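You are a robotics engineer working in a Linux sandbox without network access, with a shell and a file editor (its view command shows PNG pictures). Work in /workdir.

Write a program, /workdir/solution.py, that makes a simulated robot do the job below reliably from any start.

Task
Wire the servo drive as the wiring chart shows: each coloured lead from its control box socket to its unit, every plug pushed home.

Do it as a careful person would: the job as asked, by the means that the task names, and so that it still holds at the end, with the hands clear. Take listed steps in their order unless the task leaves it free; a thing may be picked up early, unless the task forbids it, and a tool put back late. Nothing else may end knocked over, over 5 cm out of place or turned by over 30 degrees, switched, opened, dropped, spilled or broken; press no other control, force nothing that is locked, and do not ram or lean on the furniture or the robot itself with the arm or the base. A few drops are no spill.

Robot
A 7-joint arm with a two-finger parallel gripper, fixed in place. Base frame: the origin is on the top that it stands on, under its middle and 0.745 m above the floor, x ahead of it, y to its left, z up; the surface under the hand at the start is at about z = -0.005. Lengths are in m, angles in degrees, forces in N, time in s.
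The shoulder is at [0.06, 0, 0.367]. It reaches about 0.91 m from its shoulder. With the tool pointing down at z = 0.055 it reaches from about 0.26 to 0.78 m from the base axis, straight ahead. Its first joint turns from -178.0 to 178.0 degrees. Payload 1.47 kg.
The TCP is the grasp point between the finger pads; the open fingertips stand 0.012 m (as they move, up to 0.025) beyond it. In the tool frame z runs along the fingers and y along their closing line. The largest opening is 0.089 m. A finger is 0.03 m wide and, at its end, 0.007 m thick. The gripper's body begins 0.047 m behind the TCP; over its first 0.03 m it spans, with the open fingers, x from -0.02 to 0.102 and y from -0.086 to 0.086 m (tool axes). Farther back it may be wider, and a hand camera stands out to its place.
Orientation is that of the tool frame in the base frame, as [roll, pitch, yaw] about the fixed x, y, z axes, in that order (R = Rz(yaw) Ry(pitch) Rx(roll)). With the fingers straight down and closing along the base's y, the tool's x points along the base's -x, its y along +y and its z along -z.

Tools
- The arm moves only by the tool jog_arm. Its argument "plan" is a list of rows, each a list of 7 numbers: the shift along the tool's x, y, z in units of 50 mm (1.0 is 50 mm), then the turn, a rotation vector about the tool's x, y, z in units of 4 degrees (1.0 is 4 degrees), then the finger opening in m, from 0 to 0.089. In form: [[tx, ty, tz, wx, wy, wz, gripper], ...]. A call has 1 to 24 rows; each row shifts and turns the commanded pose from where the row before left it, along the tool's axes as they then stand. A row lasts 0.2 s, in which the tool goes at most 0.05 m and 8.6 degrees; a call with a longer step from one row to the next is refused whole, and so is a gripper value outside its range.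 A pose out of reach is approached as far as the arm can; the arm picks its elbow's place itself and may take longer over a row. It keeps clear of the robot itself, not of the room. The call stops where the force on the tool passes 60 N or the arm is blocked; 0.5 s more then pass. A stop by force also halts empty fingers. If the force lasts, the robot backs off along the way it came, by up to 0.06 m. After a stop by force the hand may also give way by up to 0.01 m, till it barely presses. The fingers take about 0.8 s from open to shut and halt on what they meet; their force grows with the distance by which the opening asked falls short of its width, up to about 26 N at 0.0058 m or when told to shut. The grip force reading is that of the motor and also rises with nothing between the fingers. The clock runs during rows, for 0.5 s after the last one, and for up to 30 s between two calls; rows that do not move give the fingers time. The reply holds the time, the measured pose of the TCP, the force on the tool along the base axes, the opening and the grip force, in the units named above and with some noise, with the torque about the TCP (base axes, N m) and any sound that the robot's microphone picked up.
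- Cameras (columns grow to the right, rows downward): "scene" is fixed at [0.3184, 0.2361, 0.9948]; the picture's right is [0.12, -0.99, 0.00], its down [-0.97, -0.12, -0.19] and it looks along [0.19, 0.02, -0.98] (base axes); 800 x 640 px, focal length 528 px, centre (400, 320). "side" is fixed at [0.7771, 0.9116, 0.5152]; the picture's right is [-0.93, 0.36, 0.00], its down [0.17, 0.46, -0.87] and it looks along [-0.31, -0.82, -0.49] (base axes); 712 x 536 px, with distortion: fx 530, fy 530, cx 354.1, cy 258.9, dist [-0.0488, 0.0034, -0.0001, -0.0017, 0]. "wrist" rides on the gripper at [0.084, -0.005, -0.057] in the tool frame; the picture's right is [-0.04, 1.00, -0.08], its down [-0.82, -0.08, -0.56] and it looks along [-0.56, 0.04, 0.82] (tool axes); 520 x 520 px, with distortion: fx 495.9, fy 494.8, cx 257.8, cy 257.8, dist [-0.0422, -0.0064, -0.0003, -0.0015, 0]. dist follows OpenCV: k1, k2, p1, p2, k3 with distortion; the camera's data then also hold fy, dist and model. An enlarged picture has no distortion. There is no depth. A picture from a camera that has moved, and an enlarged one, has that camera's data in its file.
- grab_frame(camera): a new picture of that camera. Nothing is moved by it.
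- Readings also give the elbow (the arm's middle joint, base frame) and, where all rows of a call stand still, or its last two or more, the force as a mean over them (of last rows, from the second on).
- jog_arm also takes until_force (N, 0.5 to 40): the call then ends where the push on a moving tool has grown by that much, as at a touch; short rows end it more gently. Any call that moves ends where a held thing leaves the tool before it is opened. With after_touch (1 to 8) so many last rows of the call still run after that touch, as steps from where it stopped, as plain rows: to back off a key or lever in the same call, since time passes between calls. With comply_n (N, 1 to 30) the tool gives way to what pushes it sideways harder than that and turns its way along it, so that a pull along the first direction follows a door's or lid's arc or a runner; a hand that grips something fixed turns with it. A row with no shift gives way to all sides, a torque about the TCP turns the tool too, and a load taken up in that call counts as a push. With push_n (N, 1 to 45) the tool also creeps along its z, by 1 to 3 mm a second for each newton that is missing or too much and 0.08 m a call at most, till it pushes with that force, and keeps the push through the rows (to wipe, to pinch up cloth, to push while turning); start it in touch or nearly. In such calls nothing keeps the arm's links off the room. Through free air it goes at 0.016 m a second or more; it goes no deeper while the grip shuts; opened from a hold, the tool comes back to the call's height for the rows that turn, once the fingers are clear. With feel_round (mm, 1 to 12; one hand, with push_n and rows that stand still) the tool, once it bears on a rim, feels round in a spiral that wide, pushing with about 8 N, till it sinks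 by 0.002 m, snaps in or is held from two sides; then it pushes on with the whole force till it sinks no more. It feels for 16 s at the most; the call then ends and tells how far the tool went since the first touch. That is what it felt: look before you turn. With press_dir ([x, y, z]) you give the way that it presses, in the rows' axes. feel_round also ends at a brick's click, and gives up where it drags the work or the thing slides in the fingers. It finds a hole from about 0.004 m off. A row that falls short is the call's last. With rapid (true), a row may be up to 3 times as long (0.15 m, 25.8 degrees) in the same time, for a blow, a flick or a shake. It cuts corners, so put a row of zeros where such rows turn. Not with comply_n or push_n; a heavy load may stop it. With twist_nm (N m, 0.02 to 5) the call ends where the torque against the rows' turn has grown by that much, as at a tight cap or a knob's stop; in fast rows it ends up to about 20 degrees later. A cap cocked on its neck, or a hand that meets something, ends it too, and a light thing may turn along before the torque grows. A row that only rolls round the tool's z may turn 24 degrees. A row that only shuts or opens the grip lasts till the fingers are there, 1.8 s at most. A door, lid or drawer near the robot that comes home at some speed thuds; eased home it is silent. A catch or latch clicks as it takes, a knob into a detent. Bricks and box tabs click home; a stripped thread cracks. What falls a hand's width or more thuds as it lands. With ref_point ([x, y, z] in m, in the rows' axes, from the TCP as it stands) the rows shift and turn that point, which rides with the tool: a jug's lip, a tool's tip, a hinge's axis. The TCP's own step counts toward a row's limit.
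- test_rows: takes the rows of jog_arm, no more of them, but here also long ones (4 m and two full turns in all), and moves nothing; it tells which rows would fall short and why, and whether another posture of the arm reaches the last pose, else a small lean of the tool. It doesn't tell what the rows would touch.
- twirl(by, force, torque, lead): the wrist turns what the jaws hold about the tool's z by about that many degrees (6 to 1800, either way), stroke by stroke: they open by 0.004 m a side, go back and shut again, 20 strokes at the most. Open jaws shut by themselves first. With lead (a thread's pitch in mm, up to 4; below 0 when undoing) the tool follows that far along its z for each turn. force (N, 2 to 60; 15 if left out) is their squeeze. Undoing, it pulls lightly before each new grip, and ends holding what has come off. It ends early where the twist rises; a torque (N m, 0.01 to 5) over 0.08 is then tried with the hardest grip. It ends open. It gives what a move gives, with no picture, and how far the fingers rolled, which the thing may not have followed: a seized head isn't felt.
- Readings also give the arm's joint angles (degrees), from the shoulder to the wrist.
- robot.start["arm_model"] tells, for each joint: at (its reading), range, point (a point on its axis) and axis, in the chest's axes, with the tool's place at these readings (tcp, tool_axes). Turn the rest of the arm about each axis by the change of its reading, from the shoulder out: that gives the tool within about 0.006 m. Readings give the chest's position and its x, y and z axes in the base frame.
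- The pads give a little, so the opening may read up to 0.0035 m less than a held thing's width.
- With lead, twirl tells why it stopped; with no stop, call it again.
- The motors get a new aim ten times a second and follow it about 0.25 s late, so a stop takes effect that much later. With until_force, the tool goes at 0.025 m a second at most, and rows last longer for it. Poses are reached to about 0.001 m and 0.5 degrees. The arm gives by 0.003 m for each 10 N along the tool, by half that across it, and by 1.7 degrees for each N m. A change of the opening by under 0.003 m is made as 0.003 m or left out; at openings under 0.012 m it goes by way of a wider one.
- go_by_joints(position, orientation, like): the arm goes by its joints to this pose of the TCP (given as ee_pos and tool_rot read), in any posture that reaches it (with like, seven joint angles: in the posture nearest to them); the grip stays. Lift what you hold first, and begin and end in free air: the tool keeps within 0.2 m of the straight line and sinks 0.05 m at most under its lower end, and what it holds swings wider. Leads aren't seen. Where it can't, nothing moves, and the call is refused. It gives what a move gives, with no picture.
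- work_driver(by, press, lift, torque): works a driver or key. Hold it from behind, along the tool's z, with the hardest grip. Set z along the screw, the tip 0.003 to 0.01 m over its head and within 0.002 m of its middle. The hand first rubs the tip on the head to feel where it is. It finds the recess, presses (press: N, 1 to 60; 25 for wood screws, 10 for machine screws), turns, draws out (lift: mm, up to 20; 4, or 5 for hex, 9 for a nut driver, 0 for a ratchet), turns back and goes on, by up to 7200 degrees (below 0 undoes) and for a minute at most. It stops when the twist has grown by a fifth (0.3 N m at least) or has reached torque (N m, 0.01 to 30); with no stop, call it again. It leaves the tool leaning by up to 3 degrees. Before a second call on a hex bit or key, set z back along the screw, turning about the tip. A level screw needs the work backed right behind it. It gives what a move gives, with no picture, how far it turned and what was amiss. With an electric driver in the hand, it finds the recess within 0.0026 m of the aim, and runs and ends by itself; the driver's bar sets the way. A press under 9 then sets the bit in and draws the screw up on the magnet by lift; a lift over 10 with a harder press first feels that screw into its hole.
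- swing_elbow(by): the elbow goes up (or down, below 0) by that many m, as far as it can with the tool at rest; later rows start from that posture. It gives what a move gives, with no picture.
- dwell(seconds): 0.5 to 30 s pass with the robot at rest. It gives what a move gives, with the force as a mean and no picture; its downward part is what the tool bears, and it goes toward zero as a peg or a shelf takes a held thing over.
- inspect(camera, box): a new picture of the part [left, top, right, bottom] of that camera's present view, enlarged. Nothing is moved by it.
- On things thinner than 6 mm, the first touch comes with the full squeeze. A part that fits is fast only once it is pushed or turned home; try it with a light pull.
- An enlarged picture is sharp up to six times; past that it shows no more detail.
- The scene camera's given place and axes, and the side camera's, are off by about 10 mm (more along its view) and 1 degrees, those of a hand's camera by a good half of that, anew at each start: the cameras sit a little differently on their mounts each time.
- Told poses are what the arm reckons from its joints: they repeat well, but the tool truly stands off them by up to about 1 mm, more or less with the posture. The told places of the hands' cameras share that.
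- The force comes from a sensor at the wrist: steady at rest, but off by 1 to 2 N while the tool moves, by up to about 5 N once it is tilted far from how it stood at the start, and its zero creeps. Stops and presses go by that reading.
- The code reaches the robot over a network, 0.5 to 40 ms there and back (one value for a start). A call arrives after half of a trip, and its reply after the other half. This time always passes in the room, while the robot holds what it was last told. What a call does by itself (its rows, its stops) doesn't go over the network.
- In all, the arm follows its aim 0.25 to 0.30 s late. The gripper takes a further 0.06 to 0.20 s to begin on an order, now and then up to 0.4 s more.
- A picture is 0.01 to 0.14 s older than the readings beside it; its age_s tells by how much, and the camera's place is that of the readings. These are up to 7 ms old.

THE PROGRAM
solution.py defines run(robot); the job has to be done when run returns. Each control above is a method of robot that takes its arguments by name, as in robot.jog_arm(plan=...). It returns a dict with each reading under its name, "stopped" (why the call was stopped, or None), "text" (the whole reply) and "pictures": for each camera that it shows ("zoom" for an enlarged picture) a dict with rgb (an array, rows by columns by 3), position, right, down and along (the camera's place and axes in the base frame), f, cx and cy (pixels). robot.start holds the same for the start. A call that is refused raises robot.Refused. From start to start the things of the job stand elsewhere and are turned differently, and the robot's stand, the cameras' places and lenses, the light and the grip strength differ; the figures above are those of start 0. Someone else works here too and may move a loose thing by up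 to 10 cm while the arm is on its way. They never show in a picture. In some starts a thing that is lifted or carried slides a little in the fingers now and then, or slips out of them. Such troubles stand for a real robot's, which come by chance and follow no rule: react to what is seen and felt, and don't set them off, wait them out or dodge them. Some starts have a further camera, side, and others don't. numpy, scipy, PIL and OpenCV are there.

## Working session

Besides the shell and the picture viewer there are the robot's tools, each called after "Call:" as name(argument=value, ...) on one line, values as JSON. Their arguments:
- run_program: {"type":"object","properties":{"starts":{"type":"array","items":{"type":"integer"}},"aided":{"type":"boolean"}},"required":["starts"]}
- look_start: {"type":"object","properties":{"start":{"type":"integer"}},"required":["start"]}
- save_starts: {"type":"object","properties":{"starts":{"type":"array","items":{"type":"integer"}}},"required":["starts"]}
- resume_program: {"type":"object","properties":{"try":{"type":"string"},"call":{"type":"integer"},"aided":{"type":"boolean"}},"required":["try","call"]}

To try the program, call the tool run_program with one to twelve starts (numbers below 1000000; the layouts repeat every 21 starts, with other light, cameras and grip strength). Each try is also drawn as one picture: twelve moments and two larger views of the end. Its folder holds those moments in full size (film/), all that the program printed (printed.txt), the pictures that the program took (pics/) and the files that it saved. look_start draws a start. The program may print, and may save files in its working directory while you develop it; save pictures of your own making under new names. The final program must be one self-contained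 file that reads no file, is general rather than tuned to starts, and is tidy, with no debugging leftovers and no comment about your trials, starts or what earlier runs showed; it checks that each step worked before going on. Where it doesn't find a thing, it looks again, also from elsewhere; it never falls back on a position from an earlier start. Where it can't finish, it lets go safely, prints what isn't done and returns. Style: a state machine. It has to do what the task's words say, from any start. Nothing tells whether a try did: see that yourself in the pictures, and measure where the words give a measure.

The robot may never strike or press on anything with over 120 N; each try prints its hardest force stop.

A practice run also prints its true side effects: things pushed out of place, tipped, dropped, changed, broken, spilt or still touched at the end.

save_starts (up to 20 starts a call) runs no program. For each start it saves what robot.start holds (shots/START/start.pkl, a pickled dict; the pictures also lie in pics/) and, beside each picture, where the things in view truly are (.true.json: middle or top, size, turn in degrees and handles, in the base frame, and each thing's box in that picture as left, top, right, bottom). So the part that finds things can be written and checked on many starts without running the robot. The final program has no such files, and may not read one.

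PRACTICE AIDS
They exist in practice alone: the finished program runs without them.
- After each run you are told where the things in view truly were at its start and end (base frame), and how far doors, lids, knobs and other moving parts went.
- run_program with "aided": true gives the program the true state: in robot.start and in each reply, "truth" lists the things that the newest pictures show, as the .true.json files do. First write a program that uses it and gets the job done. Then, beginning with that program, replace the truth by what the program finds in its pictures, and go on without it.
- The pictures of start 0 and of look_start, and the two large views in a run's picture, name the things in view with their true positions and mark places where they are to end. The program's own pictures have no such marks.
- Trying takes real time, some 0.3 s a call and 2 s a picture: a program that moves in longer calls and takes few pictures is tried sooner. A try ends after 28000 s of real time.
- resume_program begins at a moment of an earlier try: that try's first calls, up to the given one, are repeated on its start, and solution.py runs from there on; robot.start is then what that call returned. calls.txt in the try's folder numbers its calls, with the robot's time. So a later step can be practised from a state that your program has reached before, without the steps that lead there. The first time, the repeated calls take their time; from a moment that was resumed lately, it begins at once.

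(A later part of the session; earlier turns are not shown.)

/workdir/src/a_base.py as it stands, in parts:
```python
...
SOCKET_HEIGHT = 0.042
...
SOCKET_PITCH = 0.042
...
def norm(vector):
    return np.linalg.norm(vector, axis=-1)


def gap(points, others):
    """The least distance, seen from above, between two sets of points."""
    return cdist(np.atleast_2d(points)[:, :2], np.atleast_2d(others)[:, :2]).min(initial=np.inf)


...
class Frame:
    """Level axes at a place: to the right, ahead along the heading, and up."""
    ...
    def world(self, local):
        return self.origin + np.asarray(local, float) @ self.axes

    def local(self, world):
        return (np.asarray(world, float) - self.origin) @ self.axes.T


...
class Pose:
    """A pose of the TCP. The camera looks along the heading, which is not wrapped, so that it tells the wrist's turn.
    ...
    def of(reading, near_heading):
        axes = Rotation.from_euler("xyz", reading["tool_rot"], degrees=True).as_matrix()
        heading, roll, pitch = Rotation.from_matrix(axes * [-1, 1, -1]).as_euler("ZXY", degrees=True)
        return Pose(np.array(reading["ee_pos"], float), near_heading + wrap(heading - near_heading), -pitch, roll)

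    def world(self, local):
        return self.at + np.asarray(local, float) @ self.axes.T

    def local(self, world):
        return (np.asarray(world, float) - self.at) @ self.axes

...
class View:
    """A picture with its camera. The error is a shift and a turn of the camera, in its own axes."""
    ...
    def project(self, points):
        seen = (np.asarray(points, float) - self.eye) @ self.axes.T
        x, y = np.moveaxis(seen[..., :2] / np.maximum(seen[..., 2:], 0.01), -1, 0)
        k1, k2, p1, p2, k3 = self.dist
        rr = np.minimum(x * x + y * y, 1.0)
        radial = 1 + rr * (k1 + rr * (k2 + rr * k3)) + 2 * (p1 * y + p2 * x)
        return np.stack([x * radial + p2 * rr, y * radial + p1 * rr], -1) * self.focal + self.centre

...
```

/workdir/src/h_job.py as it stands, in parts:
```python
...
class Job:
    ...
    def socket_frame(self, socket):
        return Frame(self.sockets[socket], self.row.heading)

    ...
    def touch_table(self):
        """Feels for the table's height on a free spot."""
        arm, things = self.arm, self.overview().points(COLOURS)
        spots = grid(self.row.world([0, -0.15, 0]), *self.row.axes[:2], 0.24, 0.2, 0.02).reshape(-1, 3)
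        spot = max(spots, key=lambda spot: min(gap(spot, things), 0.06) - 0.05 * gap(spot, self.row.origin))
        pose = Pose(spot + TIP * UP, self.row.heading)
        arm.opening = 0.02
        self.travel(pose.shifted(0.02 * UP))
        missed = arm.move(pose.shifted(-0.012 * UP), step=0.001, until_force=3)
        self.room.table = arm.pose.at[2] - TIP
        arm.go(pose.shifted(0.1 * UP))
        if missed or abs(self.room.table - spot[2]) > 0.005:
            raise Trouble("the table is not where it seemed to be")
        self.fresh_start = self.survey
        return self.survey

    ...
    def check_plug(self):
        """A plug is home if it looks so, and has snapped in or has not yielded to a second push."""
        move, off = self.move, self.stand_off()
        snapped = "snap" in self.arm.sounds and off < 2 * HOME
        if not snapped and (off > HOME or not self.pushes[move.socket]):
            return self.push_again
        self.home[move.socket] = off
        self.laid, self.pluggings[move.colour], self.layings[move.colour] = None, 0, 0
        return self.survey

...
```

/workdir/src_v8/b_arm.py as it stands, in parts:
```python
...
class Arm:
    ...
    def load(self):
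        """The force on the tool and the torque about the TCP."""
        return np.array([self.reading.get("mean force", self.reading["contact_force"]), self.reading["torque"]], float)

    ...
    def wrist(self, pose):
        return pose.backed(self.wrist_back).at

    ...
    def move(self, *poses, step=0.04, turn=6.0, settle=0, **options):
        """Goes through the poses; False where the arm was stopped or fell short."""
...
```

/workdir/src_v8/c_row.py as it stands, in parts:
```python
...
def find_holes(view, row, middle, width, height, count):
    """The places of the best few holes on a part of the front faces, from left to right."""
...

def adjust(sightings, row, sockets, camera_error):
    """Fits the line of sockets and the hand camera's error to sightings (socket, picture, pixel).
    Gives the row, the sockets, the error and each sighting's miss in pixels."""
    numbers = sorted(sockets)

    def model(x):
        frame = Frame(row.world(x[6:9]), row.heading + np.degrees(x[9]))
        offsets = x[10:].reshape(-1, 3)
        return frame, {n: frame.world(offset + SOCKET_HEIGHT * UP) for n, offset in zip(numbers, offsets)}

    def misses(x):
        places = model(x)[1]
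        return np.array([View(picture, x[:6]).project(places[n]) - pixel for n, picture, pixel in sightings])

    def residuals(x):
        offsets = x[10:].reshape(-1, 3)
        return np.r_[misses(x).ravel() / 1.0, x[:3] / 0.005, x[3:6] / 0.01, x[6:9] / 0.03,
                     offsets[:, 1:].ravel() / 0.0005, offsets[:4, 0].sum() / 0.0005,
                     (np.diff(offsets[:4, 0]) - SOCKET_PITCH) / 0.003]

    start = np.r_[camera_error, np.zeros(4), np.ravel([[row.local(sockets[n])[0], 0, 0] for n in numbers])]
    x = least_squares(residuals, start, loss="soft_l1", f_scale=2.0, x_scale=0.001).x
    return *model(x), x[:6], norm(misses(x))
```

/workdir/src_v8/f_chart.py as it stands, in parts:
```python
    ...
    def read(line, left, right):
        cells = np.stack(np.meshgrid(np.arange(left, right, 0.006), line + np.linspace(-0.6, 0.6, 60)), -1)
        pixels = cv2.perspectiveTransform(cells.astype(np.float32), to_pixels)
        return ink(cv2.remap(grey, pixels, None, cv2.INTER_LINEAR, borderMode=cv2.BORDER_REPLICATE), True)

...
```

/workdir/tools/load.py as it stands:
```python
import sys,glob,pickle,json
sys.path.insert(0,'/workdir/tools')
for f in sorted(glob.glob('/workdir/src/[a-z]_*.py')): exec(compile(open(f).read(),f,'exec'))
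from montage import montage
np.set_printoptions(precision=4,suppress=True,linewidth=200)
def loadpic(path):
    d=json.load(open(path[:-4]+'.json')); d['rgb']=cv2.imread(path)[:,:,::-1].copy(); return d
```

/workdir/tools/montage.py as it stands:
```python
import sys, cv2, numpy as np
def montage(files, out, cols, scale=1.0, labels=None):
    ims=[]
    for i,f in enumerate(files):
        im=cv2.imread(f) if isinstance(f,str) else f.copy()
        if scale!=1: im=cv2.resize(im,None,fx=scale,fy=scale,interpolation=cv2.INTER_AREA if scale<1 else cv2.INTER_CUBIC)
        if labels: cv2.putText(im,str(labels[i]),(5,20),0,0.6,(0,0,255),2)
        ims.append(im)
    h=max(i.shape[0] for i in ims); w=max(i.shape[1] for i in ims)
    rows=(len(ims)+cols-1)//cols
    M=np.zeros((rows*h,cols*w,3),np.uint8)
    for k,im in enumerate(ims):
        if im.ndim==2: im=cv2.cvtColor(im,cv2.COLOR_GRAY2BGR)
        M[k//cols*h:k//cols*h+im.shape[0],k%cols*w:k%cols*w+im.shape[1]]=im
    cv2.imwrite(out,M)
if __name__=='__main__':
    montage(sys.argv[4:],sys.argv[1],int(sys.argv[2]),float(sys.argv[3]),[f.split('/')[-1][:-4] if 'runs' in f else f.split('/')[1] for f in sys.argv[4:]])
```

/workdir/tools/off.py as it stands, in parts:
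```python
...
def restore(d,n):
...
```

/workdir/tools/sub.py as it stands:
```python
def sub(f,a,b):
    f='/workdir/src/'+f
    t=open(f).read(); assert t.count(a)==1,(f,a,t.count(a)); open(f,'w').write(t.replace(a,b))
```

```bash
cd /workdir && cat > /tmp/e5.py <<'E'
exec(open('/workdir/tools/sub.py').read())
sub('c_row.py','''def adjust(sightings, row, sockets, camera_error):
    """Fits the line of sockets and the hand camera's error to sightings (socket, picture, pixel).
    Gives the row, the sockets, the error and each sighting's miss in pixels."""
''','''def scale_of(sockets):
    """How much larger than their rough shapes the things are, going by the control box's sockets."""
    return gap(sockets[0], sockets[3]) / (3 * SOCKET_PITCH)


def adjust(sightings, row, sockets, camera_error, table=None):
    """Fits the line of sockets and the hand camera's error to sightings (socket, picture, pixel) and, once that has
    been felt, to the table's height. Gives the row, the sockets, the error and each sighting's miss in pixels."""
''')
sub('c_row.py','''        offsets = x[10:].reshape(-1, 3)
        return np.r_[misses(x).ravel() / 1.0, x[:3] / 0.005, x[3:6] / 0.01, x[6:9] / 0.03,
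''','''        offsets, places = x[10:].reshape(-1, 3), model(x)[1]
        too_high = 0.0 if table is None else places[0][2] - table - SOCKET_HEIGHT * scale_of(places)
        return np.r_[misses(x).ravel() / 1.0, x[:3] / 0.005, x[3:6] / 0.01, x[6:9] / 0.03, too_high / 0.0002,
''')
E
cp -r src /tmp/src_before; python /tmp/e5.py; cat > /tmp/t10.py <<'E'
exec(open('/workdir/tools/off.py').read())
for d in sys.argv[1:]:
    job,table,K=restore(d,10000)
    allt={}
    for kk in K.values():
        for t in kk.get('truth',[]): allt[t['name']]=t
    P={min(job.sockets,key=lambda s:norm(job.sockets[s]-t['centre'])):np.array(t['centre']) for n,t in allt.items() if 'plug' in n}
    pics=[loadpic(f) for f in sorted(glob.glob(f'/workdir/runs/{d}/pics/*wrist.png'))[:16]]
    S=[]
    for k,pic in enumerate(pics[2:16]):
        v=View(pic,job.arm.camera_error)
        nums,across,width,h=((0,1,2,3),0,.165,.03) if k<8 else ((4,5),-.227,.19,.016) if k<11 else ((6,7),.227,.19,.016)
        holes=find_holes(v,job.row,job.row.world([across,0,SOCKET_HEIGHT]),width,h,len(nums))
        if len(holes)==len(nums) and max(norm(x-job.sockets[n]) for n,x in zip(nums,holes))<.004: S+=[(n,pic,v.project(x)) for n,x in zip(nums,holes)]
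    for tb in (None,job.room.table+.0006):
        row,so,err,m=adjust(S,job.row,job.sockets,job.arm.camera_error,tb)
        print(d,len(S),(err*1000).round(1),np.array([(Frame(so[s],row.heading).local(p)*1000) for s,p in P.items()]).mean(0).round(1),m.mean().round(2),m.max().round(2))
E
python /tmp/t10.py 038_start81 039_start81 038_start39 038_start27 038_start10 039_start131
```

```text
038_start81 44 [ 2.6  0.3  0.2 -0.6 13.7  0.3] [  2.5 -12.4  -1.6] 0.89 2.0
038_start81 44 [ 2.7 -0.9 -1.1 -0.4 14.   2.5] [  2.6 -12.5  -0. ] 1.06 3.44
039_start81 44 [ 2.6  0.2  0.1 -0.  13.5 -0.2] [  2.6 -12.7  -1.6] 0.81 1.85
039_start81 44 [ 2.7 -0.9 -1.1  0.1 14.   2.2] [  2.7 -12.8  -0. ] 0.99 3.21
038_start39 40 [ 1.3 -3.4  2.1 10.7 -3.1  2. ] [  0.3 -13.7  -0.3] 0.43 1.17
038_start39 40 [ 1.3 -3.5  1.8 10.8 -3.   2.5] [  0.4 -13.7  -0. ] 0.44 1.31
038_start27 44 [ -1.7   8.1   6.1  -3.7   1.4 -13.8] [  0.  -12.8   0. ] 0.29 0.53
038_start27 44 [ -1.8   8.2   6.3  -3.7   1.4 -14.2] [  0.  -12.8  -0.1] 0.29 0.54
038_start10 44 [ 1.3 -2.5 -0.8  9.6  1.7  1.2] [  0.2 -14.3   0. ] 0.25 0.51
038_start10 44 [ 1.3 -2.4 -0.6  9.6  1.6  0.7] [  0.2 -14.3  -0.2] 0.28 0.54
039_start131 40 [-5.7  2.  -6.   5.   1.3 -0.9] [ -0.3 -14.7   0.7] 0.35 0.84
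039_start131 40 [-5.7  2.1 -5.7  5.   1.2 -1.5] [ -0.3 -14.6   0.4] 0.39 0.92
```

```bash
cd /workdir && cat > /tmp/t11.py <<'E'
exec(open('/workdir/tools/off.py').read())
d='039_start81'
job,table,K=restore(d,10000)
j2,_,_=restore('039_start102',10000)
log={l['n']:l for l in pickle.load(open(f'/workdir/runs/{d}/log.pkl','rb'))}
grabs=[n for n,l in log.items() if l['name']=='grab_frame' and l['kw']['camera']=='wrist'][1:15]
pics=[loadpic(f) for f in sorted(glob.glob(f'/workdir/runs/{d}/pics/*wrist.png'))[:16]]
S=[]
for k,pic in enumerate(pics[2:16]):
    v=View(pic,job.arm.camera_error)
    nums,across,width,h=((0,1,2,3),0,.165,.03) if k<8 else ((4,5),-.227,.19,.016) if k<11 else ((6,7),.227,.19,.016)
    holes=find_holes(v,job.row,job.row.world([across,0,SOCKET_HEIGHT]),width,h,len(nums))
    S+=[(k,n,pic,v.project(x)) for n,x in zip(nums,holes)]
true={n:job.socket_frame(n).world([.0025,0,-.0016]) for n in range(8)}
f=lambda e: np.array([View(p,e).project(true[n])-px for k,n,p,px in S])
e=least_squares(lambda e:f(e).ravel(),np.zeros(6),loss='soft_l1',x_scale=.001).x
print(e*1000); r=f(e)
for k in range(14):
    rep=log[grabs[k]-1]['reply']; P=Pose.of(rep,0); v=View(pics[2+k])
    print(k,r[[s[0]==k for s in S]].mean(0).round(1),np.round(rep['joint angles']),(P.local(v.eye)*1000).round(1))
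E
python /tmp/t11.py
```

```text
[ 0.7147 -1.518   0.883   0.9544 15.0016 -0.1801]
0 [-0.2 -0.6] [-67.   8.   5. 140.  49.  28.  76.] [ 92.8   3.  -60.7]
1 [-0.9 -0.2] [-67.  18.  12. 135.  52.  21.  77.] [ 93.    3.4 -60.9]
2 [-0.3 -0.4] [-74. -17.   4. 158.  42.  38.  77.] [ 92.5   3.  -60.9]
3 [-0.2 -0.1] [-76.  11.  -2. 126.  37.  43.  76.] [ 92.5   3.  -60.7]
4 [ 3.9 -3. ] [-65.   5.  14. 146. 103.   9.  -5.] [ 92.7   3.1 -60.7]
5 [-0.2  0.5] [-56.  29.  -2. 101.  13.  60.  86.] [ 92.9   3.2 -61. ]
6 [-0.1  2.2] [-66.  24.  -6. 118.  41.  58. 109.] [ 92.8   3.2 -60.8]
7 [0.9 0.2] [ 51.  36. -83. 146.  44.  23. 137.] [ 92.8   2.9 -60.8]
8 [ 0.9 -2.2] [-39. -11.  -3. 161.  44.  28.  75.] [ 92.7   2.7 -61. ]
9 [-0.1  0.3] [-48. -21.  16. 156.  14.  42. 122.] [ 92.9   3.  -60.8]
10 [-0.  -0.1] [-42. -10.  22. 168.  21.   7. 125.] [ 92.7   2.8 -60.9]
11 [-0.1  0.3] [-78.  46.   8.  85.  26.  44.  90.] [ 92.8   3.2 -60.5]
12 [-0.1  1. ] [-75.  30.   7. 110.  34.  25. 107.] [ 92.7   3.1 -60.5]
13 [0.  0.7] [-78.  30.   3.  99.  24.  45.  99.] [ 92.8   3.2 -60.8]
```

```bash
cd /workdir && for v in 'loss="soft_l1", f_scale=0.5' 'loss="cauchy", f_scale=1.0'; do cp src/c_row.py /tmp/c_row.py; sed -i "s/loss=\"soft_l1\", f_scale=2.0/$v/" src/c_row.py; echo $v; python /tmp/t10.py 038_start81 039_start81 038_start39 039_start131; cp /tmp/c_row.py src/c_row.py; done
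```

```text
loss="soft_l1", f_scale=0.5
038_start81 44 [ 2.8 -0.4  0.2 -0.4 14.7 -0.2] [  2.3 -12.3  -0.9] 0.84 2.56
038_start81 44 [ 2.6 -1.  -0.1 -0.3 14.5  0.5] [  2.3 -12.3  -0.1] 0.92 3.49
039_start81 44 [ 2.6 -0.5  0.1  0.3 13.9 -1. ] [  2.4 -12.6  -1. ] 0.75 2.36
039_start81 44 [ 2.5 -1.  -0.2  0.3 13.9 -0.1] [  2.4 -12.6  -0.2] 0.82 3.12
038_start39 40 [ 1.3 -3.5  2.1 11.  -3.   2.1] [  0.2 -13.6  -0.2] 0.42 1.35
038_start39 40 [ 1.2 -3.8  2.  11.  -3.   2.4] [  0.3 -13.6   0.1] 0.42 1.66
039_start131 40 [-5.7  2.  -6.1  5.   1.  -1. ] [ -0.2 -14.7   0.7] 0.34 0.91
039_start131 40 [-5.7  2.1 -5.8  5.   0.9 -1.5] [ -0.2 -14.6   0.4] 0.37 1.01
loss="cauchy", f_scale=1.0
038_start81 44 [ 2.6 -0.8  0.2 -0.2 14.3  0.3] [  2.1 -12.4  -0.4] 0.82 3.03
038_start81 44 [ 2.6 -0.9  0.1 -0.2 14.2  0.4] [  2.1 -12.4  -0.2] 0.82 3.17
039_start81 44 [ 2.5 -0.8  0.1  0.5 13.7 -0.7] [  2.3 -12.7  -0.5] 0.73 2.7
039_start81 44 [ 2.5 -0.8  0.   0.5 13.7 -0.5] [  2.3 -12.7  -0.4] 0.73 2.82
038_start39 40 [ 1.3 -3.5  2.1 11.  -3.   2.1] [  0.3 -13.6  -0.2] 0.42 1.37
038_start39 40 [ 1.2 -3.8  2.  11.  -3.   2.3] [  0.3 -13.6   0.1] 0.42 1.7
039_start131 40 [-5.7  2.  -6.1  5.   1.1 -1. ] [ -0.2 -14.7   0.7] 0.34 0.9
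039_start131 40 [-5.7  2.1 -5.8  5.   1.  -1.5] [ -0.3 -14.6   0.4] 0.38 1.0
```

```bash
cd /workdir && cp /tmp/src_before/c_row.py src/c_row.py && cat > /tmp/e6.py <<'E'
exec(open('/workdir/tools/sub.py').read())
sub('c_row.py','''    start = np.r_[camera_error, np.zeros(4), np.ravel([[row.local(sockets[n])[0], 0, 0] for n in numbers])]
    x = least_squares(residuals, start, loss="soft_l1", f_scale=2.0, x_scale=0.001).x
''','''    x = np.r_[camera_error, np.zeros(4), np.ravel([[row.local(sockets[n])[0], 0, 0] for n in numbers])]
    for loss, tolerance in (("soft_l1", 2.0), ("cauchy", 1.0)):
        x = least_squares(residuals, x, loss=loss, f_scale=tolerance, x_scale=0.001).x
''')
sub('c_row.py','misses(x).ravel() / 1.0,','misses(x).ravel(),')
sub('h_job.py','abs(self.room.table - spot[2]) > 0.005','abs(self.room.table - spot[2]) > 0.007')
sub('h_job.py','self.home[move.socket] = off\n','self.home[move.socket] = max(off, 0.0)\n')
E
python /tmp/e6.py && sed -i 's/for tb in (None,job.room.table+.0006)/for tb in (None,)/; s/job.arm.camera_error,tb)/job.arm.camera_error)/' /tmp/t10.py && time python /tmp/t10.py 038_start81 039_start81 038_start39 039_start131 039_start133 039_start174 038_start25 038_start90 038_start1009 038_start1018 && tools/build.sh && awk 'length>120' src/[a-z]_*.py
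```

```text
038_start81 44 [ 2.6 -0.8  0.2 -0.2 14.3  0.3] [  2.1 -12.4  -0.4] 0.82 3.03
039_start81 44 [ 2.5 -0.8  0.1  0.5 13.7 -0.7] [  2.3 -12.7  -0.5] 0.73 2.7
038_start39 40 [ 1.3 -3.5  2.1 11.  -3.   2.1] [  0.3 -13.6  -0.2] 0.42 1.37
039_start131 40 [-5.7  2.  -6.1  5.   1.1 -1. ] [ -0.2 -14.7   0.7] 0.34 0.9
039_start133 44 [  0.3   2.6   7.5 -10.7  -2.3  -5.7] [  0.2 -13.3  -0.4] 0.2 0.68
039_start174 44 [ 0.2 -4.6 -4.2  0.7  2.8  2.9] [ -0.3 -13.3   0. ] 0.19 0.64
038_start25 42 [ 3.9  1.8  5.7  7.2 -6.2 -8.4] [  0.4 -12.2  -0.1] 0.24 0.61
038_start90 40 [ -0.5   4.   -5.4  -1.  -11.   -2.2] [  0.3 -13.5   0.4] 0.36 0.61
038_start1009 44 [ 3.9  0.7  0.8  4.2 -8.9  3.6] [  0.2 -13.8   0. ] 0.18 0.53
038_start1018 44 [  6.3  -2.7 -10.  -10.    8.9  -0.2] [ -0.5 -14.3  -0.3] 0.21 0.5
real	0m8.084s
user	0m7.977s
sys	0m0.216s
```

Call:
run_program(starts=[6,195,216,237,258,279,81,102,144,165,186], aided=true)

```text
start 6: the program ran to its end; ended at 1659 s after 859 calls; force stops 0; side effects: none; picture: runs/040_start6/film.png
truly, at the start (base frame, m): red lead middle [0.486, -0.396, -0.004]; red plug middle [0.507, -0.29, 0.0], turned -43.0 degrees; red plug middle [0.593, -0.338, 0.0], turned -36.0 degrees; blue lead middle [0.349, -0.091, -0.005]; blue plug middle [0.404, 0.004, 0.0], turned -77.0 degrees; blue plug middle [0.475, -0.095, 0.0], turned -51.0 degrees; green lead middle [0.557, -0.239, -0.001]; green plug middle [0.517, -0.186, 0.0], turned -48.0 degrees; green plug middle [0.599, -0.225, 0.0], turned -27.0 degrees; yellow lead middle [0.558, -0.448, -0.005]; yellow plug middle [0.533, -0.317, 0.0], turned -19.0 degrees; yellow plug middle [0.68, -0.4, 0.0], turned -37.0 degrees; wiring chart middle [0.657,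 0.047, 0.184], turned -45.0 degrees
truly, at the end (base frame, m): red lead middle [0.371, -0.077, 0.018]; red plug middle [0.367, 0.066, 0.035], turned -49.0 degrees; red plug middle [0.513, -0.1, 0.035], turned -49.0 degrees; blue lead middle [0.414, -0.138, 0.013]; blue plug middle [0.442, -0.02, 0.035], turned -50.0 degrees; blue plug middle [0.541, -0.132, 0.035], turned -49.0 degrees; green lead middle [0.631, -0.305, 0.033]; green plug middle [0.743, -0.362, 0.035], turned -50.0 degrees; green plug middle [0.569, -0.164, 0.036], turned -49.0 degrees; yellow lead middle [0.579, -0.314, 0.015]; yellow plug middle [0.597, -0.195, 0.035], turned -49.0 degrees; yellow plug middle [0.667, -0.276, 0.036], turned -47.0 degrees; wiring chart middle [0.657, 0.047, 0.184], turned -45.0 degrees
xx298 pick: the fingers don't hold the lead
342 approach: the lead is not where it was, or can't be gripped
357 approach: the lead is not where it was, or can't be gripped
clasp 378 green
no snap 452 green 7
aside 454 True
unseat 454 7
454 push_home: the pin is not in the hole
clasp 588 green
xx693 pick: the fingers met something
710 approach: the lead is not where it was, or can't be gripped
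734 pick: the fingers don't hold the lead
751 approach: the lead is not where it was, or can't be gripped
767 pick: the fingers met something
All four leads are wired.

start 195: the program ran to its end; ended at 992 s after 515 calls; force stops 0; side effects: none; picture: runs/040_start195/film.png
truly, at the start (base frame, m): red lead middle [0.486, -0.396, -0.004]; red plug middle [0.507, -0.29, 0.0], turned -43.0 degrees; red plug middle [0.593, -0.338, 0.0], turned -36.0 degrees; blue lead middle [0.348, -0.09, -0.005]; blue plug middle [0.402, 0.007, 0.0], turned -75.0 degrees; blue plug middle [0.475, -0.094, 0.0], turned -51.0 degrees; green lead middle [0.557, -0.24, -0.001]; green plug middle [0.523, -0.194, 0.0], turned -56.0 degrees; green plug middle [0.599, -0.225, 0.0], turned -27.0 degrees; yellow lead middle [0.558, -0.447, -0.005]; yellow plug middle [0.533, -0.317, 0.0], turned -20.0 degrees; yellow plug middle [0.681, -0.4, 0.0], turned -37.0 degrees; wiring chart middle [0.657, 0.047, 0.184], turned -45.0 degrees
truly, at the end (base frame, m): red lead middle [0.371, -0.076, 0.019]; red plug middle [0.367, 0.066, 0.035], turned -49.0 degrees; red plug middle [0.513, -0.1, 0.035], turned -49.0 degrees; blue lead middle [0.416, -0.141, 0.013]; blue plug middle [0.443, -0.02, 0.035], turned -49.0 degrees; blue plug middle [0.541, -0.132, 0.035], turned -49.0 degrees; green lead middle [0.633, -0.305, 0.026]; green plug middle [0.743, -0.362, 0.035], turned -50.0 degrees; green plug middle [0.569, -0.164, 0.035], turned -48.0 degrees; yellow lead middle [0.556, -0.303, 0.014]; yellow plug middle [0.597, -0.195, 0.035], turned -49.0 degrees; yellow plug middle [0.668, -0.276, 0.035], turned -48.0 degrees; wiring chart middle [0.657,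 0.047, 0.184], turned -45.0 degrees
339 pick: the fingers met something
All four leads are wired.

start 216: the program ran to its end; ended at 1326 s after 630 calls; force stops 0; side effects: none; picture: runs/040_start216/film.png
truly, at the start (base frame, m): red lead middle [0.486, -0.396, -0.004]; red plug middle [0.507, -0.29, 0.0], turned -43.0 degrees; red plug middle [0.593, -0.338, 0.0], turned -36.0 degrees; blue lead middle [0.347, -0.09, -0.005]; blue plug middle [0.402, 0.009, 0.0], turned -75.0 degrees; blue plug middle [0.475, -0.096, 0.0], turned -52.0 degrees; green lead middle [0.558, -0.24, -0.001]; green plug middle [0.53, -0.201, 0.0], turned -66.0 degrees; green plug middle [0.599, -0.225, 0.0], turned -27.0 degrees; yellow lead middle [0.558, -0.448, -0.005]; yellow plug middle [0.533, -0.317, 0.0], turned -21.0 degrees; yellow plug middle [0.68, -0.401, 0.0], turned -36.0 degrees; wiring chart middle [0.657, 0.047, 0.184], turned -45.0 degrees
truly, at the end (base frame, m): red lead middle [0.371, -0.076, 0.018]; red plug middle [0.367, 0.066, 0.035], turned -49.0 degrees; red plug middle [0.513, -0.1, 0.035], turned -49.0 degrees; blue lead middle [0.416, -0.14, 0.012]; blue plug middle [0.443, -0.02, 0.035], turned -49.0 degrees; blue plug middle [0.541, -0.132, 0.035], turned -49.0 degrees; green lead middle [0.618, -0.305, 0.04]; green plug middle [0.743, -0.362, 0.035], turned 131.0 degrees; green plug middle [0.569, -0.164, 0.035], turned 131.0 degrees; yellow lead middle [0.558, -0.305, 0.013]; yellow plug middle [0.597, -0.196, 0.035], turned -49.0 degrees; yellow plug middle [0.667, -0.276, 0.035], turned -49.0 degrees; wiring chart middle [0.657, 0.047, 0.184], turned -45.0 degrees
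clasp 300 green
xclasp 555 green
All four leads are wired.

start 237: the program ran to its end; ended at 2133 s after 1298 calls; force stops 0; side effects: none; picture: runs/040_start237/film.png
truly, at the start (base frame, m): red lead middle [0.486, -0.396, -0.004]; red plug middle [0.507, -0.29, 0.0], turned -43.0 degrees; red plug middle [0.593, -0.339, 0.0], turned -36.0 degrees; blue lead middle [0.348, -0.092, -0.005]; blue plug middle [0.402, 0.005, 0.0], turned -76.0 degrees; blue plug middle [0.474, -0.093, 0.0], turned -50.0 degrees; green lead middle [0.556, -0.235, -0.001]; green plug middle [0.502, -0.173, 0.0], turned -33.0 degrees; green plug middle [0.599, -0.225, 0.0], turned -27.0 degrees; yellow lead middle [0.558, -0.447, -0.005]; yellow plug middle [0.533, -0.317, 0.0], turned -19.0 degrees; yellow plug middle [0.68, -0.4, 0.0], turned -37.0 degrees; wiring chart middle [0.657, 0.047, 0.184], turned -45.0 degrees
truly, at the end (base frame, m): red lead middle [0.377, -0.08, 0.012]; red plug middle [0.367, 0.065, 0.036], turned -46.0 degrees; red plug middle [0.513, -0.1, 0.035], turned -49.0 degrees; blue lead middle [0.416, -0.141, 0.012]; blue plug middle [0.443, -0.02, 0.035], turned -48.0 degrees; blue plug middle [0.541, -0.132, 0.035], turned -50.0 degrees; green lead middle [0.646, -0.326, 0.03]; green plug middle [0.743, -0.362, 0.035], turned -49.0 degrees; green plug middle [0.586, -0.196, 0.009], turned -44.0 degrees; yellow lead middle [0.558, -0.306, 0.014]; yellow plug middle [0.597, -0.196, 0.036], turned -47.0 degrees; yellow plug middle [0.667, -0.276, 0.035], turned -48.0 degrees; wiring chart middle [0.657, 0.047, 0.184], turned -45.0 degrees; binding reel middle [0.383, 0.425, 0.004], turned 155.0 degrees
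182 lay_out: the lead has caught on something
unseat 237 4
293 lay_out: the lead has caught on something
318 lay_out: the lead has caught on something
342 pick: the fingers don't hold the lead
367 lay_out: the lead has caught on something
391 lay_out: the lead has caught on something
417 lay_out: the lead has caught on something
439 lay_out: the lead has caught on something
463 pick: the fingers don't hold the lead
484 lay_out: the lead has caught on something
510 lay_out: the lead has caught on something
533 lay_out: the lead has caught on something
559 lay_out: the lead has caught on something
tilt 589 -7.0
xx649 lay_out: the lead has caught on something
673 lay_out: the lead has caught on something
701 lay_out: the lead has caught on something
726 lay_out: the lead has caught on something
747 lay_out: the lead has caught on something
858 lay_out: the lead has caught on something
879 lay_out: the lead has caught on something
903 lay_out: the lead has caught on something
920 approach: the lead is not where it was, or can't be gripped
941 lay_out: the lead has caught on something
963 lay_out: the lead has caught on something
985 lay_out: the lead has caught on something
1008 lay_out: the lead has caught on something
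1032 lay_out: the lead has caught on something
1047 approach: the lead is not where it was, or can't be gripped
1069 lay_out: the lead has caught on something
1092 lay_out: the lead has caught on something
1116 lay_out: the lead has caught on something
1139 lay_out: the lead has caught on something
1162 lay_out: the lead has caught on something
1177 approach: the lead is not where it was, or can't be gripped
1198 lay_out: the lead has caught on something
1221 lay_out: the lead has caught on something
1243 lay_out: the lead has caught on something
1268 pick: the fingers don't hold the lead
1292 lay_out: the lead has caught on something
Not done, not home at both ends: red, green.

start 258: the program ran to its end; ended at 1726 s after 886 calls; force stops 8, the hardest at 88 N; side effects: none; picture: runs/040_start258/film.png
truly, at the start (base frame, m): red lead middle [0.486, -0.396, -0.004]; red plug middle [0.507, -0.29, 0.0], turned -43.0 degrees; red plug middle [0.593, -0.338, 0.0], turned -36.0 degrees; blue lead middle [0.347, -0.092, -0.005]; blue plug middle [0.401, 0.009, 0.0], turned -73.0 degrees; blue plug middle [0.473, -0.095, 0.0], turned -50.0 degrees; green lead middle [0.558, -0.24, -0.001]; green plug middle [0.534, -0.207, 0.0], turned -76.0 degrees; green plug middle [0.599, -0.225, 0.0], turned -27.0 degrees; yellow lead middle [0.558, -0.448, -0.005]; yellow plug middle [0.533, -0.317, 0.0], turned -21.0 degrees; yellow plug middle [0.68, -0.401, 0.0], turned -35.0 degrees; wiring chart middle [0.657, 0.047, 0.184], turned -45.0 degrees
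truly, at the end (base frame, m): red lead middle [0.37, -0.075, 0.018]; red plug middle [0.366, 0.066, 0.035], turned -50.0 degrees; red plug middle [0.513, -0.1, 0.035], turned -49.0 degrees; blue lead middle [0.415, -0.14, 0.012]; blue plug middle [0.442, -0.02, 0.035], turned -50.0 degrees; blue plug middle [0.541, -0.132, 0.035], turned -49.0 degrees; green lead middle [0.61, -0.282, 0.028]; green plug middle [0.743, -0.361, 0.035], turned -49.0 degrees; green plug middle [0.569, -0.164, 0.035], turned -48.0 degrees; yellow lead middle [0.556, -0.302, 0.014]; yellow plug middle [0.597, -0.195, 0.036], turned -49.0 degrees; yellow plug middle [0.668, -0.275, 0.035], turned -49.0 degrees; wiring chart middle [0.657, 0.047, 0.184], turned -45.0 degrees
299 pick: the fingers met something
318 pick: the fingers met something
358 approach: the lead is not where it was, or can't be gripped
373 approach: the lead is not where it was, or can't be gripped
clasp 464 green
unseat 528 2
clasp 535 green
555 approach: the lead is not where it was, or can't be gripped
572 approach: the lead is not where it was, or can't be gripped
clasp 591 green
611 approach: the lead is not where it was, or can't be gripped
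629 approach: the lead is not where it was, or can't be gripped
646 approach: the lead is not where it was, or can't be gripped
tilt 696 -5.0
push again 834 green 7
no snap 856 green 7
All four leads are wired.

start 279: the program ran to its end; ended at 1552 s after 761 calls; force stops 0; side effects: none; picture: runs/040_start279/film.png
truly, at the start (base frame, m): red lead middle [0.486, -0.396, -0.004]; red plug middle [0.507, -0.29, 0.0], turned -43.0 degrees; red plug middle [0.593, -0.339, 0.0], turned -36.0 degrees; blue lead middle [0.347, -0.091, -0.005]; blue plug middle [0.401, 0.006, 0.0], turned -76.0 degrees; blue plug middle [0.473, -0.091, 0.0], turned -48.0 degrees; green lead middle [0.555, -0.233, -0.001]; green plug middle [0.495, -0.167, 0.0], turned -27.0 degrees; green plug middle [0.599, -0.225, 0.0], turned -27.0 degrees; yellow lead middle [0.558, -0.447, -0.005]; yellow plug middle [0.533, -0.317, 0.0], turned -19.0 degrees; yellow plug middle [0.68, -0.4, 0.0], turned -37.0 degrees; wiring chart middle [0.657, 0.047, 0.184], turned -45.0 degrees
truly, at the end (base frame, m): red lead middle [0.371, -0.076, 0.017]; red plug middle [0.367, 0.066, 0.035], turned -48.0 degrees; red plug middle [0.513, -0.1, 0.035], turned -50.0 degrees; blue lead middle [0.415, -0.14, 0.013]; blue plug middle [0.443, -0.021, 0.035], turned -48.0 degrees; blue plug middle [0.541, -0.132, 0.035], turned -49.0 degrees; green lead middle [0.616, -0.312, 0.034]; green plug middle [0.743, -0.362, 0.035], turned 131.0 degrees; green plug middle [0.569, -0.164, 0.036], turned 130.0 degrees; yellow lead middle [0.556, -0.304, 0.013]; yellow plug middle [0.597, -0.196, 0.035], turned -49.0 degrees; yellow plug middle [0.667, -0.276, 0.035], turned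 -49.0 degrees; wiring chart middle [0.657, 0.047, 0.184], turned -45.0 degrees
176 pick: the fingers don't hold the lead
199 pick: the fingers don't hold the lead
clasp 305 green
309 lay_out: the lead has caught on something
clasp 379 blue
530 pick: the fingers don't hold the lead
clasp 550 green
clasp 617 green
All four leads are wired.

start 81: the program ran to its end; ended at 1133 s after 570 calls; force stops 0; side effects: none; picture: runs/040_start81/film.png
truly, at the start (base frame, m): red lead middle [0.264, -0.278, -0.002]; red plug middle [0.39, -0.291, 0.002], turned -123.0 degrees; red plug middle [0.308, -0.373, 0.002], turned -129.0 degrees; blue lead middle [0.225, -0.07, -0.004]; blue plug middle [0.312, 0.005, 0.002], turned -71.0 degrees; blue plug middle [0.337, -0.09, 0.002], turned -90.0 degrees; green lead middle [0.261, -0.266, -0.002]; green plug middle [0.344, -0.172, 0.002], turned -70.0 degrees; green plug middle [0.378, -0.318, 0.002], turned -88.0 degrees; yellow lead middle [0.164, -0.514, -0.004]; yellow plug middle [0.29, -0.448, 0.002], turned -83.0 degrees; yellow plug middle [0.234, -0.601, 0.002], turned -125.0 degrees; wiring chart middle [0.623, -0.464, 0.203], turned -92.0 degrees
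truly, at the end (base frame, m): red lead middle [0.315, -0.198, 0.024]; red plug middle [0.404, -0.083, 0.037], turned -92.0 degrees; red plug middle [0.402, -0.305, 0.037], turned -91.0 degrees; blue lead middle [0.304, -0.272, 0.014]; blue plug middle [0.403, -0.199, 0.037], turned -90.0 degrees; blue plug middle [0.401, -0.347, 0.036], turned -91.0 degrees; green lead middle [0.319, -0.518, 0.032]; green plug middle [0.396, -0.653, 0.037], turned 89.0 degrees; green plug middle [0.401, -0.389, 0.037], turned 89.0 degrees; yellow lead middle [0.302, -0.499, 0.015]; yellow plug middle [0.401, -0.432, 0.037], turned -90.0 degrees; yellow plug middle [0.4, -0.539, 0.036], turned -91.0 degrees; wiring chart middle [0.623, -0.464, 0.203], turned -92.0 degrees
tilt 198 -6.5
no snap 215 green 7
aside 217 False
push again 221 green 7
no snap 236 green 7
tilt 286 6.5
tilt 296 6.5
All four leads are wired.

start 102: the program ran to its end; ended at 947 s after 516 calls; force stops 0; side effects: none; picture: runs/040_start102/film.png
truly, at the start (base frame, m): red lead middle [0.263, -0.278, -0.001]; red plug middle [0.39, -0.292, 0.002], turned -123.0 degrees; red plug middle [0.307, -0.371, 0.002], turned -128.0 degrees; blue lead middle [0.224, -0.07, -0.004]; blue plug middle [0.312, 0.006, 0.002], turned -70.0 degrees; blue plug middle [0.334, -0.088, 0.002], turned -88.0 degrees; green lead middle [0.261, -0.267, -0.002]; green plug middle [0.344, -0.172, 0.002], turned -68.0 degrees; green plug middle [0.379, -0.32, 0.002], turned -89.0 degrees; yellow lead middle [0.164, -0.514, -0.004]; yellow plug middle [0.29, -0.448, 0.002], turned -83.0 degrees; yellow plug middle [0.233, -0.601, 0.002], turned -125.0 degrees; wiring chart middle [0.623, -0.464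, 0.203], turned -92.0 degrees
truly, at the end (base frame, m): red lead middle [0.314, -0.198, 0.024]; red plug middle [0.404, -0.084, 0.037], turned -91.0 degrees; red plug middle [0.402, -0.305, 0.037], turned -91.0 degrees; blue lead middle [0.303, -0.273, 0.014]; blue plug middle [0.403, -0.199, 0.037], turned -89.0 degrees; blue plug middle [0.401, -0.347, 0.037], turned -92.0 degrees; green lead middle [0.32, -0.522, 0.024]; green plug middle [0.401, -0.39, 0.037], turned -91.0 degrees; green plug middle [0.398, -0.654, 0.037], turned -91.0 degrees; yellow lead middle [0.302, -0.5, 0.015]; yellow plug middle [0.401, -0.432, 0.037], turned -90.0 degrees; yellow plug middle [0.4, -0.539, 0.037], turned -91.0 degrees; wiring chart middle [0.623, -0.464, 0.203], turned -92.0 degrees
242 lay_out: the lead has caught on something
All four leads are wired.

start 144: the program ran to its end; ended at 897 s after 461 calls; force stops 0; side effects: none; picture: runs/040_start144/film.png
truly, at the start (base frame, m): red lead middle [0.263, -0.278, -0.001]; red plug middle [0.39, -0.292, 0.002], turned -123.0 degrees; red plug middle [0.305, -0.37, 0.002], turned -127.0 degrees; blue lead middle [0.225, -0.071, -0.004]; blue plug middle [0.313, 0.005, 0.002], turned -68.0 degrees; blue plug middle [0.334, -0.087, 0.002], turned -89.0 degrees; green lead middle [0.261, -0.266, -0.002]; green plug middle [0.343, -0.171, 0.002], turned -67.0 degrees; green plug middle [0.38, -0.32, 0.002], turned -90.0 degrees; yellow lead middle [0.164, -0.514, -0.004]; yellow plug middle [0.29, -0.448, 0.002], turned -83.0 degrees; yellow plug middle [0.233, -0.601, 0.002], turned -125.0 degrees; wiring chart middle [0.623, -0.464, 0.203], turned -92.0 degrees
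truly, at the end (base frame, m): red lead middle [0.314, -0.2, 0.025]; red plug middle [0.404, -0.084, 0.037], turned -91.0 degrees; red plug middle [0.402, -0.305, 0.037], turned -90.0 degrees; blue lead middle [0.304, -0.274, 0.014]; blue plug middle [0.403, -0.199, 0.037], turned -90.0 degrees; blue plug middle [0.402, -0.347, 0.037], turned -91.0 degrees; green lead middle [0.321, -0.519, 0.026]; green plug middle [0.401, -0.39, 0.037], turned -91.0 degrees; green plug middle [0.398, -0.653, 0.037], turned -91.0 degrees; yellow lead middle [0.302, -0.499, 0.015]; yellow plug middle [0.401, -0.432, 0.037], turned -91.0 degrees; yellow plug middle [0.4, -0.539, 0.037], turned -91.0 degrees; wiring chart middle [0.623, -0.464, 0.203], turned -92.0 degrees
All four leads are wired.

start 165: the program ran to its end; ended at 937 s after 520 calls; force stops 0; side effects: none; picture: runs/040_start165/film.png
truly, at the start (base frame, m): red lead middle [0.263, -0.278, -0.001]; red plug middle [0.39, -0.291, 0.002], turned -123.0 degrees; red plug middle [0.305, -0.369, 0.002], turned -127.0 degrees; blue lead middle [0.225, -0.071, -0.004]; blue plug middle [0.314, 0.005, 0.002], turned -69.0 degrees; blue plug middle [0.334, -0.088, 0.002], turned -88.0 degrees; green lead middle [0.261, -0.266, -0.002]; green plug middle [0.343, -0.171, 0.002], turned -67.0 degrees; green plug middle [0.38, -0.32, 0.002], turned -91.0 degrees; yellow lead middle [0.164, -0.513, -0.004]; yellow plug middle [0.29, -0.448, 0.002], turned -83.0 degrees; yellow plug middle [0.233, -0.6, 0.002], turned -125.0 degrees
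truly, at the end (base frame, m): red lead middle [0.314, -0.199, 0.025]; red plug middle [0.404, -0.084, 0.037], turned -90.0 degrees; red plug middle [0.402, -0.305, 0.037], turned -91.0 degrees; blue lead middle [0.303, -0.279, 0.014]; blue plug middle [0.403, -0.199, 0.037], turned -89.0 degrees; blue plug middle [0.402, -0.347, 0.037], turned -91.0 degrees; green lead middle [0.319, -0.521, 0.024]; green plug middle [0.401, -0.39, 0.037], turned -90.0 degrees; green plug middle [0.398, -0.653, 0.036], turned -92.0 degrees; yellow lead middle [0.303, -0.5, 0.015]; yellow plug middle [0.401, -0.432, 0.037], turned -91.0 degrees; yellow plug middle [0.4, -0.539, 0.037], turned -91.0 degrees; wiring chart middle [0.623, -0.464, 0.203], turned -92.0 degrees
227 lay_out: the lead has caught on something
xxpush again 468 blue 1
no snap 490 blue 1
All four leads are wired.

start 186: the program ran to its end; ended at 883 s after 486 calls; force stops 0; side effects: none; picture: runs/040_start186/film.png
truly, at the start (base frame, m): red lead middle [0.263, -0.278, -0.001]; red plug middle [0.39, -0.292, 0.002], turned -123.0 degrees; red plug middle [0.306, -0.37, 0.002], turned -127.0 degrees; blue lead middle [0.225, -0.07, -0.004]; blue plug middle [0.312, 0.006, 0.002], turned -71.0 degrees; blue plug middle [0.336, -0.089, 0.002], turned -89.0 degrees; green lead middle [0.261, -0.266, -0.002]; green plug middle [0.344, -0.172, 0.002], turned -69.0 degrees; green plug middle [0.379, -0.319, 0.002], turned -90.0 degrees; yellow lead middle [0.164, -0.514, -0.004]; yellow plug middle [0.29, -0.448, 0.002], turned -83.0 degrees; yellow plug middle [0.233, -0.601, 0.002], turned -125.0 degrees; wiring chart middle [0.623, -0.464, 0.203], turned -92.0 degrees
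truly, at the end (base frame, m): red lead middle [0.314, -0.198, 0.025]; red plug middle [0.404, -0.084, 0.037], turned -91.0 degrees; red plug middle [0.402, -0.305, 0.037], turned -91.0 degrees; blue lead middle [0.303, -0.273, 0.014]; blue plug middle [0.403, -0.199, 0.037], turned -89.0 degrees; blue plug middle [0.401, -0.347, 0.037], turned -91.0 degrees; green lead middle [0.32, -0.522, 0.025]; green plug middle [0.401, -0.39, 0.037], turned -91.0 degrees; green plug middle [0.398, -0.654, 0.037], turned -91.0 degrees; yellow lead middle [0.302, -0.5, 0.015]; yellow plug middle [0.401, -0.432, 0.037], turned -90.0 degrees; yellow plug middle [0.4, -0.539, 0.037], turned -91.0 degrees; wiring chart middle [0.623, -0.464, 0.203], turned -92.0 degrees
235 lay_out: the lead has caught on something
All four leads are wired.
```

```bash
cd /workdir && python - <<'E'
import pickle
L=pickle.load(open('/workdir/runs/040_start258/log.pkl','rb'))
for l in L:
    r=l['reply']
    if r.get('stopped') and 'until_force' not in l['kw'] or r.get('stopped') and 'changed' not in r['text']:
        print(l['n'],l['name'],{k:v for k,v in l['kw'].items() if k!='plan'},r['stopped'],[x[:260] for x in r['text'].split('\n') if 'stop' in x])
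E
python tools/montage.py /tmp/m2.png 4 0.8 $(ls runs/040_start237/plan*.png | sed -n '2,13p;21,22p;32p;50p')
```

```text
518 jog_arm {} stopped in row 4: the force on the tool passed its limit at 74 N (the readings are from after the stop); the commanded pose is now the measured one ['stops so far: 1, the hardest at 74 N', 'stopped in row 4: the force on the tool passed its limit at 74 N (the readings are from after the stop); the commanded pose is now the measured one']
519 jog_arm {} stopped in row 3: the force on the tool passed its limit at 84 N (the readings are from after the stop); the commanded pose is now the measured one ['stops so far: 2, the hardest at 84 N', 'stopped in row 3: the force on the tool passed its limit at 84 N (the readings are from after the stop); the commanded pose is now the measured one']
520 go_by_joints {'position': [0.4370166872011854, -0.25215564298303217, 0.29296768428539316], 'orientation': [179.99999999999997, 0.0, -138.68667537908044], 'like': [-33.77184983503507, 0, 0, 120, 0, 60, np.float64(104.91482554404536)]} the force on the tool passed its limit at 73 N (the readings are from after the stop); the commanded pose is now the measured one ['stops so far: 3, the hardest at 84 N', 'stopped: the force on the tool passed its limit at 73 N (the readings are from after the stop); the commanded pose is now the measured one']
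521 jog_arm {} stopped in row 3: the force on the tool passed its limit at 70 N (the readings are from after the stop); the commanded pose is now the measured one ['stops so far: 4, the hardest at 84 N', 'stopped in row 3: the force on the tool passed its limit at 70 N (the readings are from after the stop); the commanded pose is now the measured one']
522 jog_arm {} stopped in row 3: the force on the tool passed its limit at 73 N (the readings are from after the stop); the commanded pose is now the measured one ['stops so far: 5, the hardest at 84 N', 'stopped in row 3: the force on the tool passed its limit at 73 N (the readings are from after the stop); the commanded pose is now the measured one']
523 jog_arm {} stopped in row 3: the force on the tool passed its limit at 72 N (the readings are from after the stop); the commanded pose is now the measured one ['stops so far: 6, the hardest at 84 N', 'stopped in row 3: the force on the tool passed its limit at 72 N (the readings are from after the stop); the commanded pose is now the measured one']
524 go_by_joints {'position': [0.4370166872011854, -0.25215564298303217, 0.29296768428539316], 'orientation': [179.99999999999997, 0.0, -138.68667537908044], 'like': [-33.77184983503507, 0, 0, 120, 0, 60, np.float64(104.91482554404536)]} the force on the tool passed its limit at 88 N (the readings are from after the stop); the commanded pose is now the measured one ['stops so far: 7, the hardest at 88 N', 'stopped: the force on the tool passed its limit at 88 N (the readings are from after the stop); the commanded pose is now the measured one']
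525 jog_arm {} stopped in row 3: the force on the tool passed its limit at 72 N (the readings are from after the stop); the commanded pose is now the measured one ['stops so far: 8, the hardest at 88 N', 'stopped in row 3: the force on the tool passed its limit at 72 N (the readings are from after the stop); the commanded pose is now the measured one']
853 jog_arm {} stopped in row 6: the arm was blocked; the commanded pose is now the measured one ['stops so far: 9, the hardest at 88 N', 'stopped in row 6: the arm was blocked; the commanded pose is now the measured one']
```

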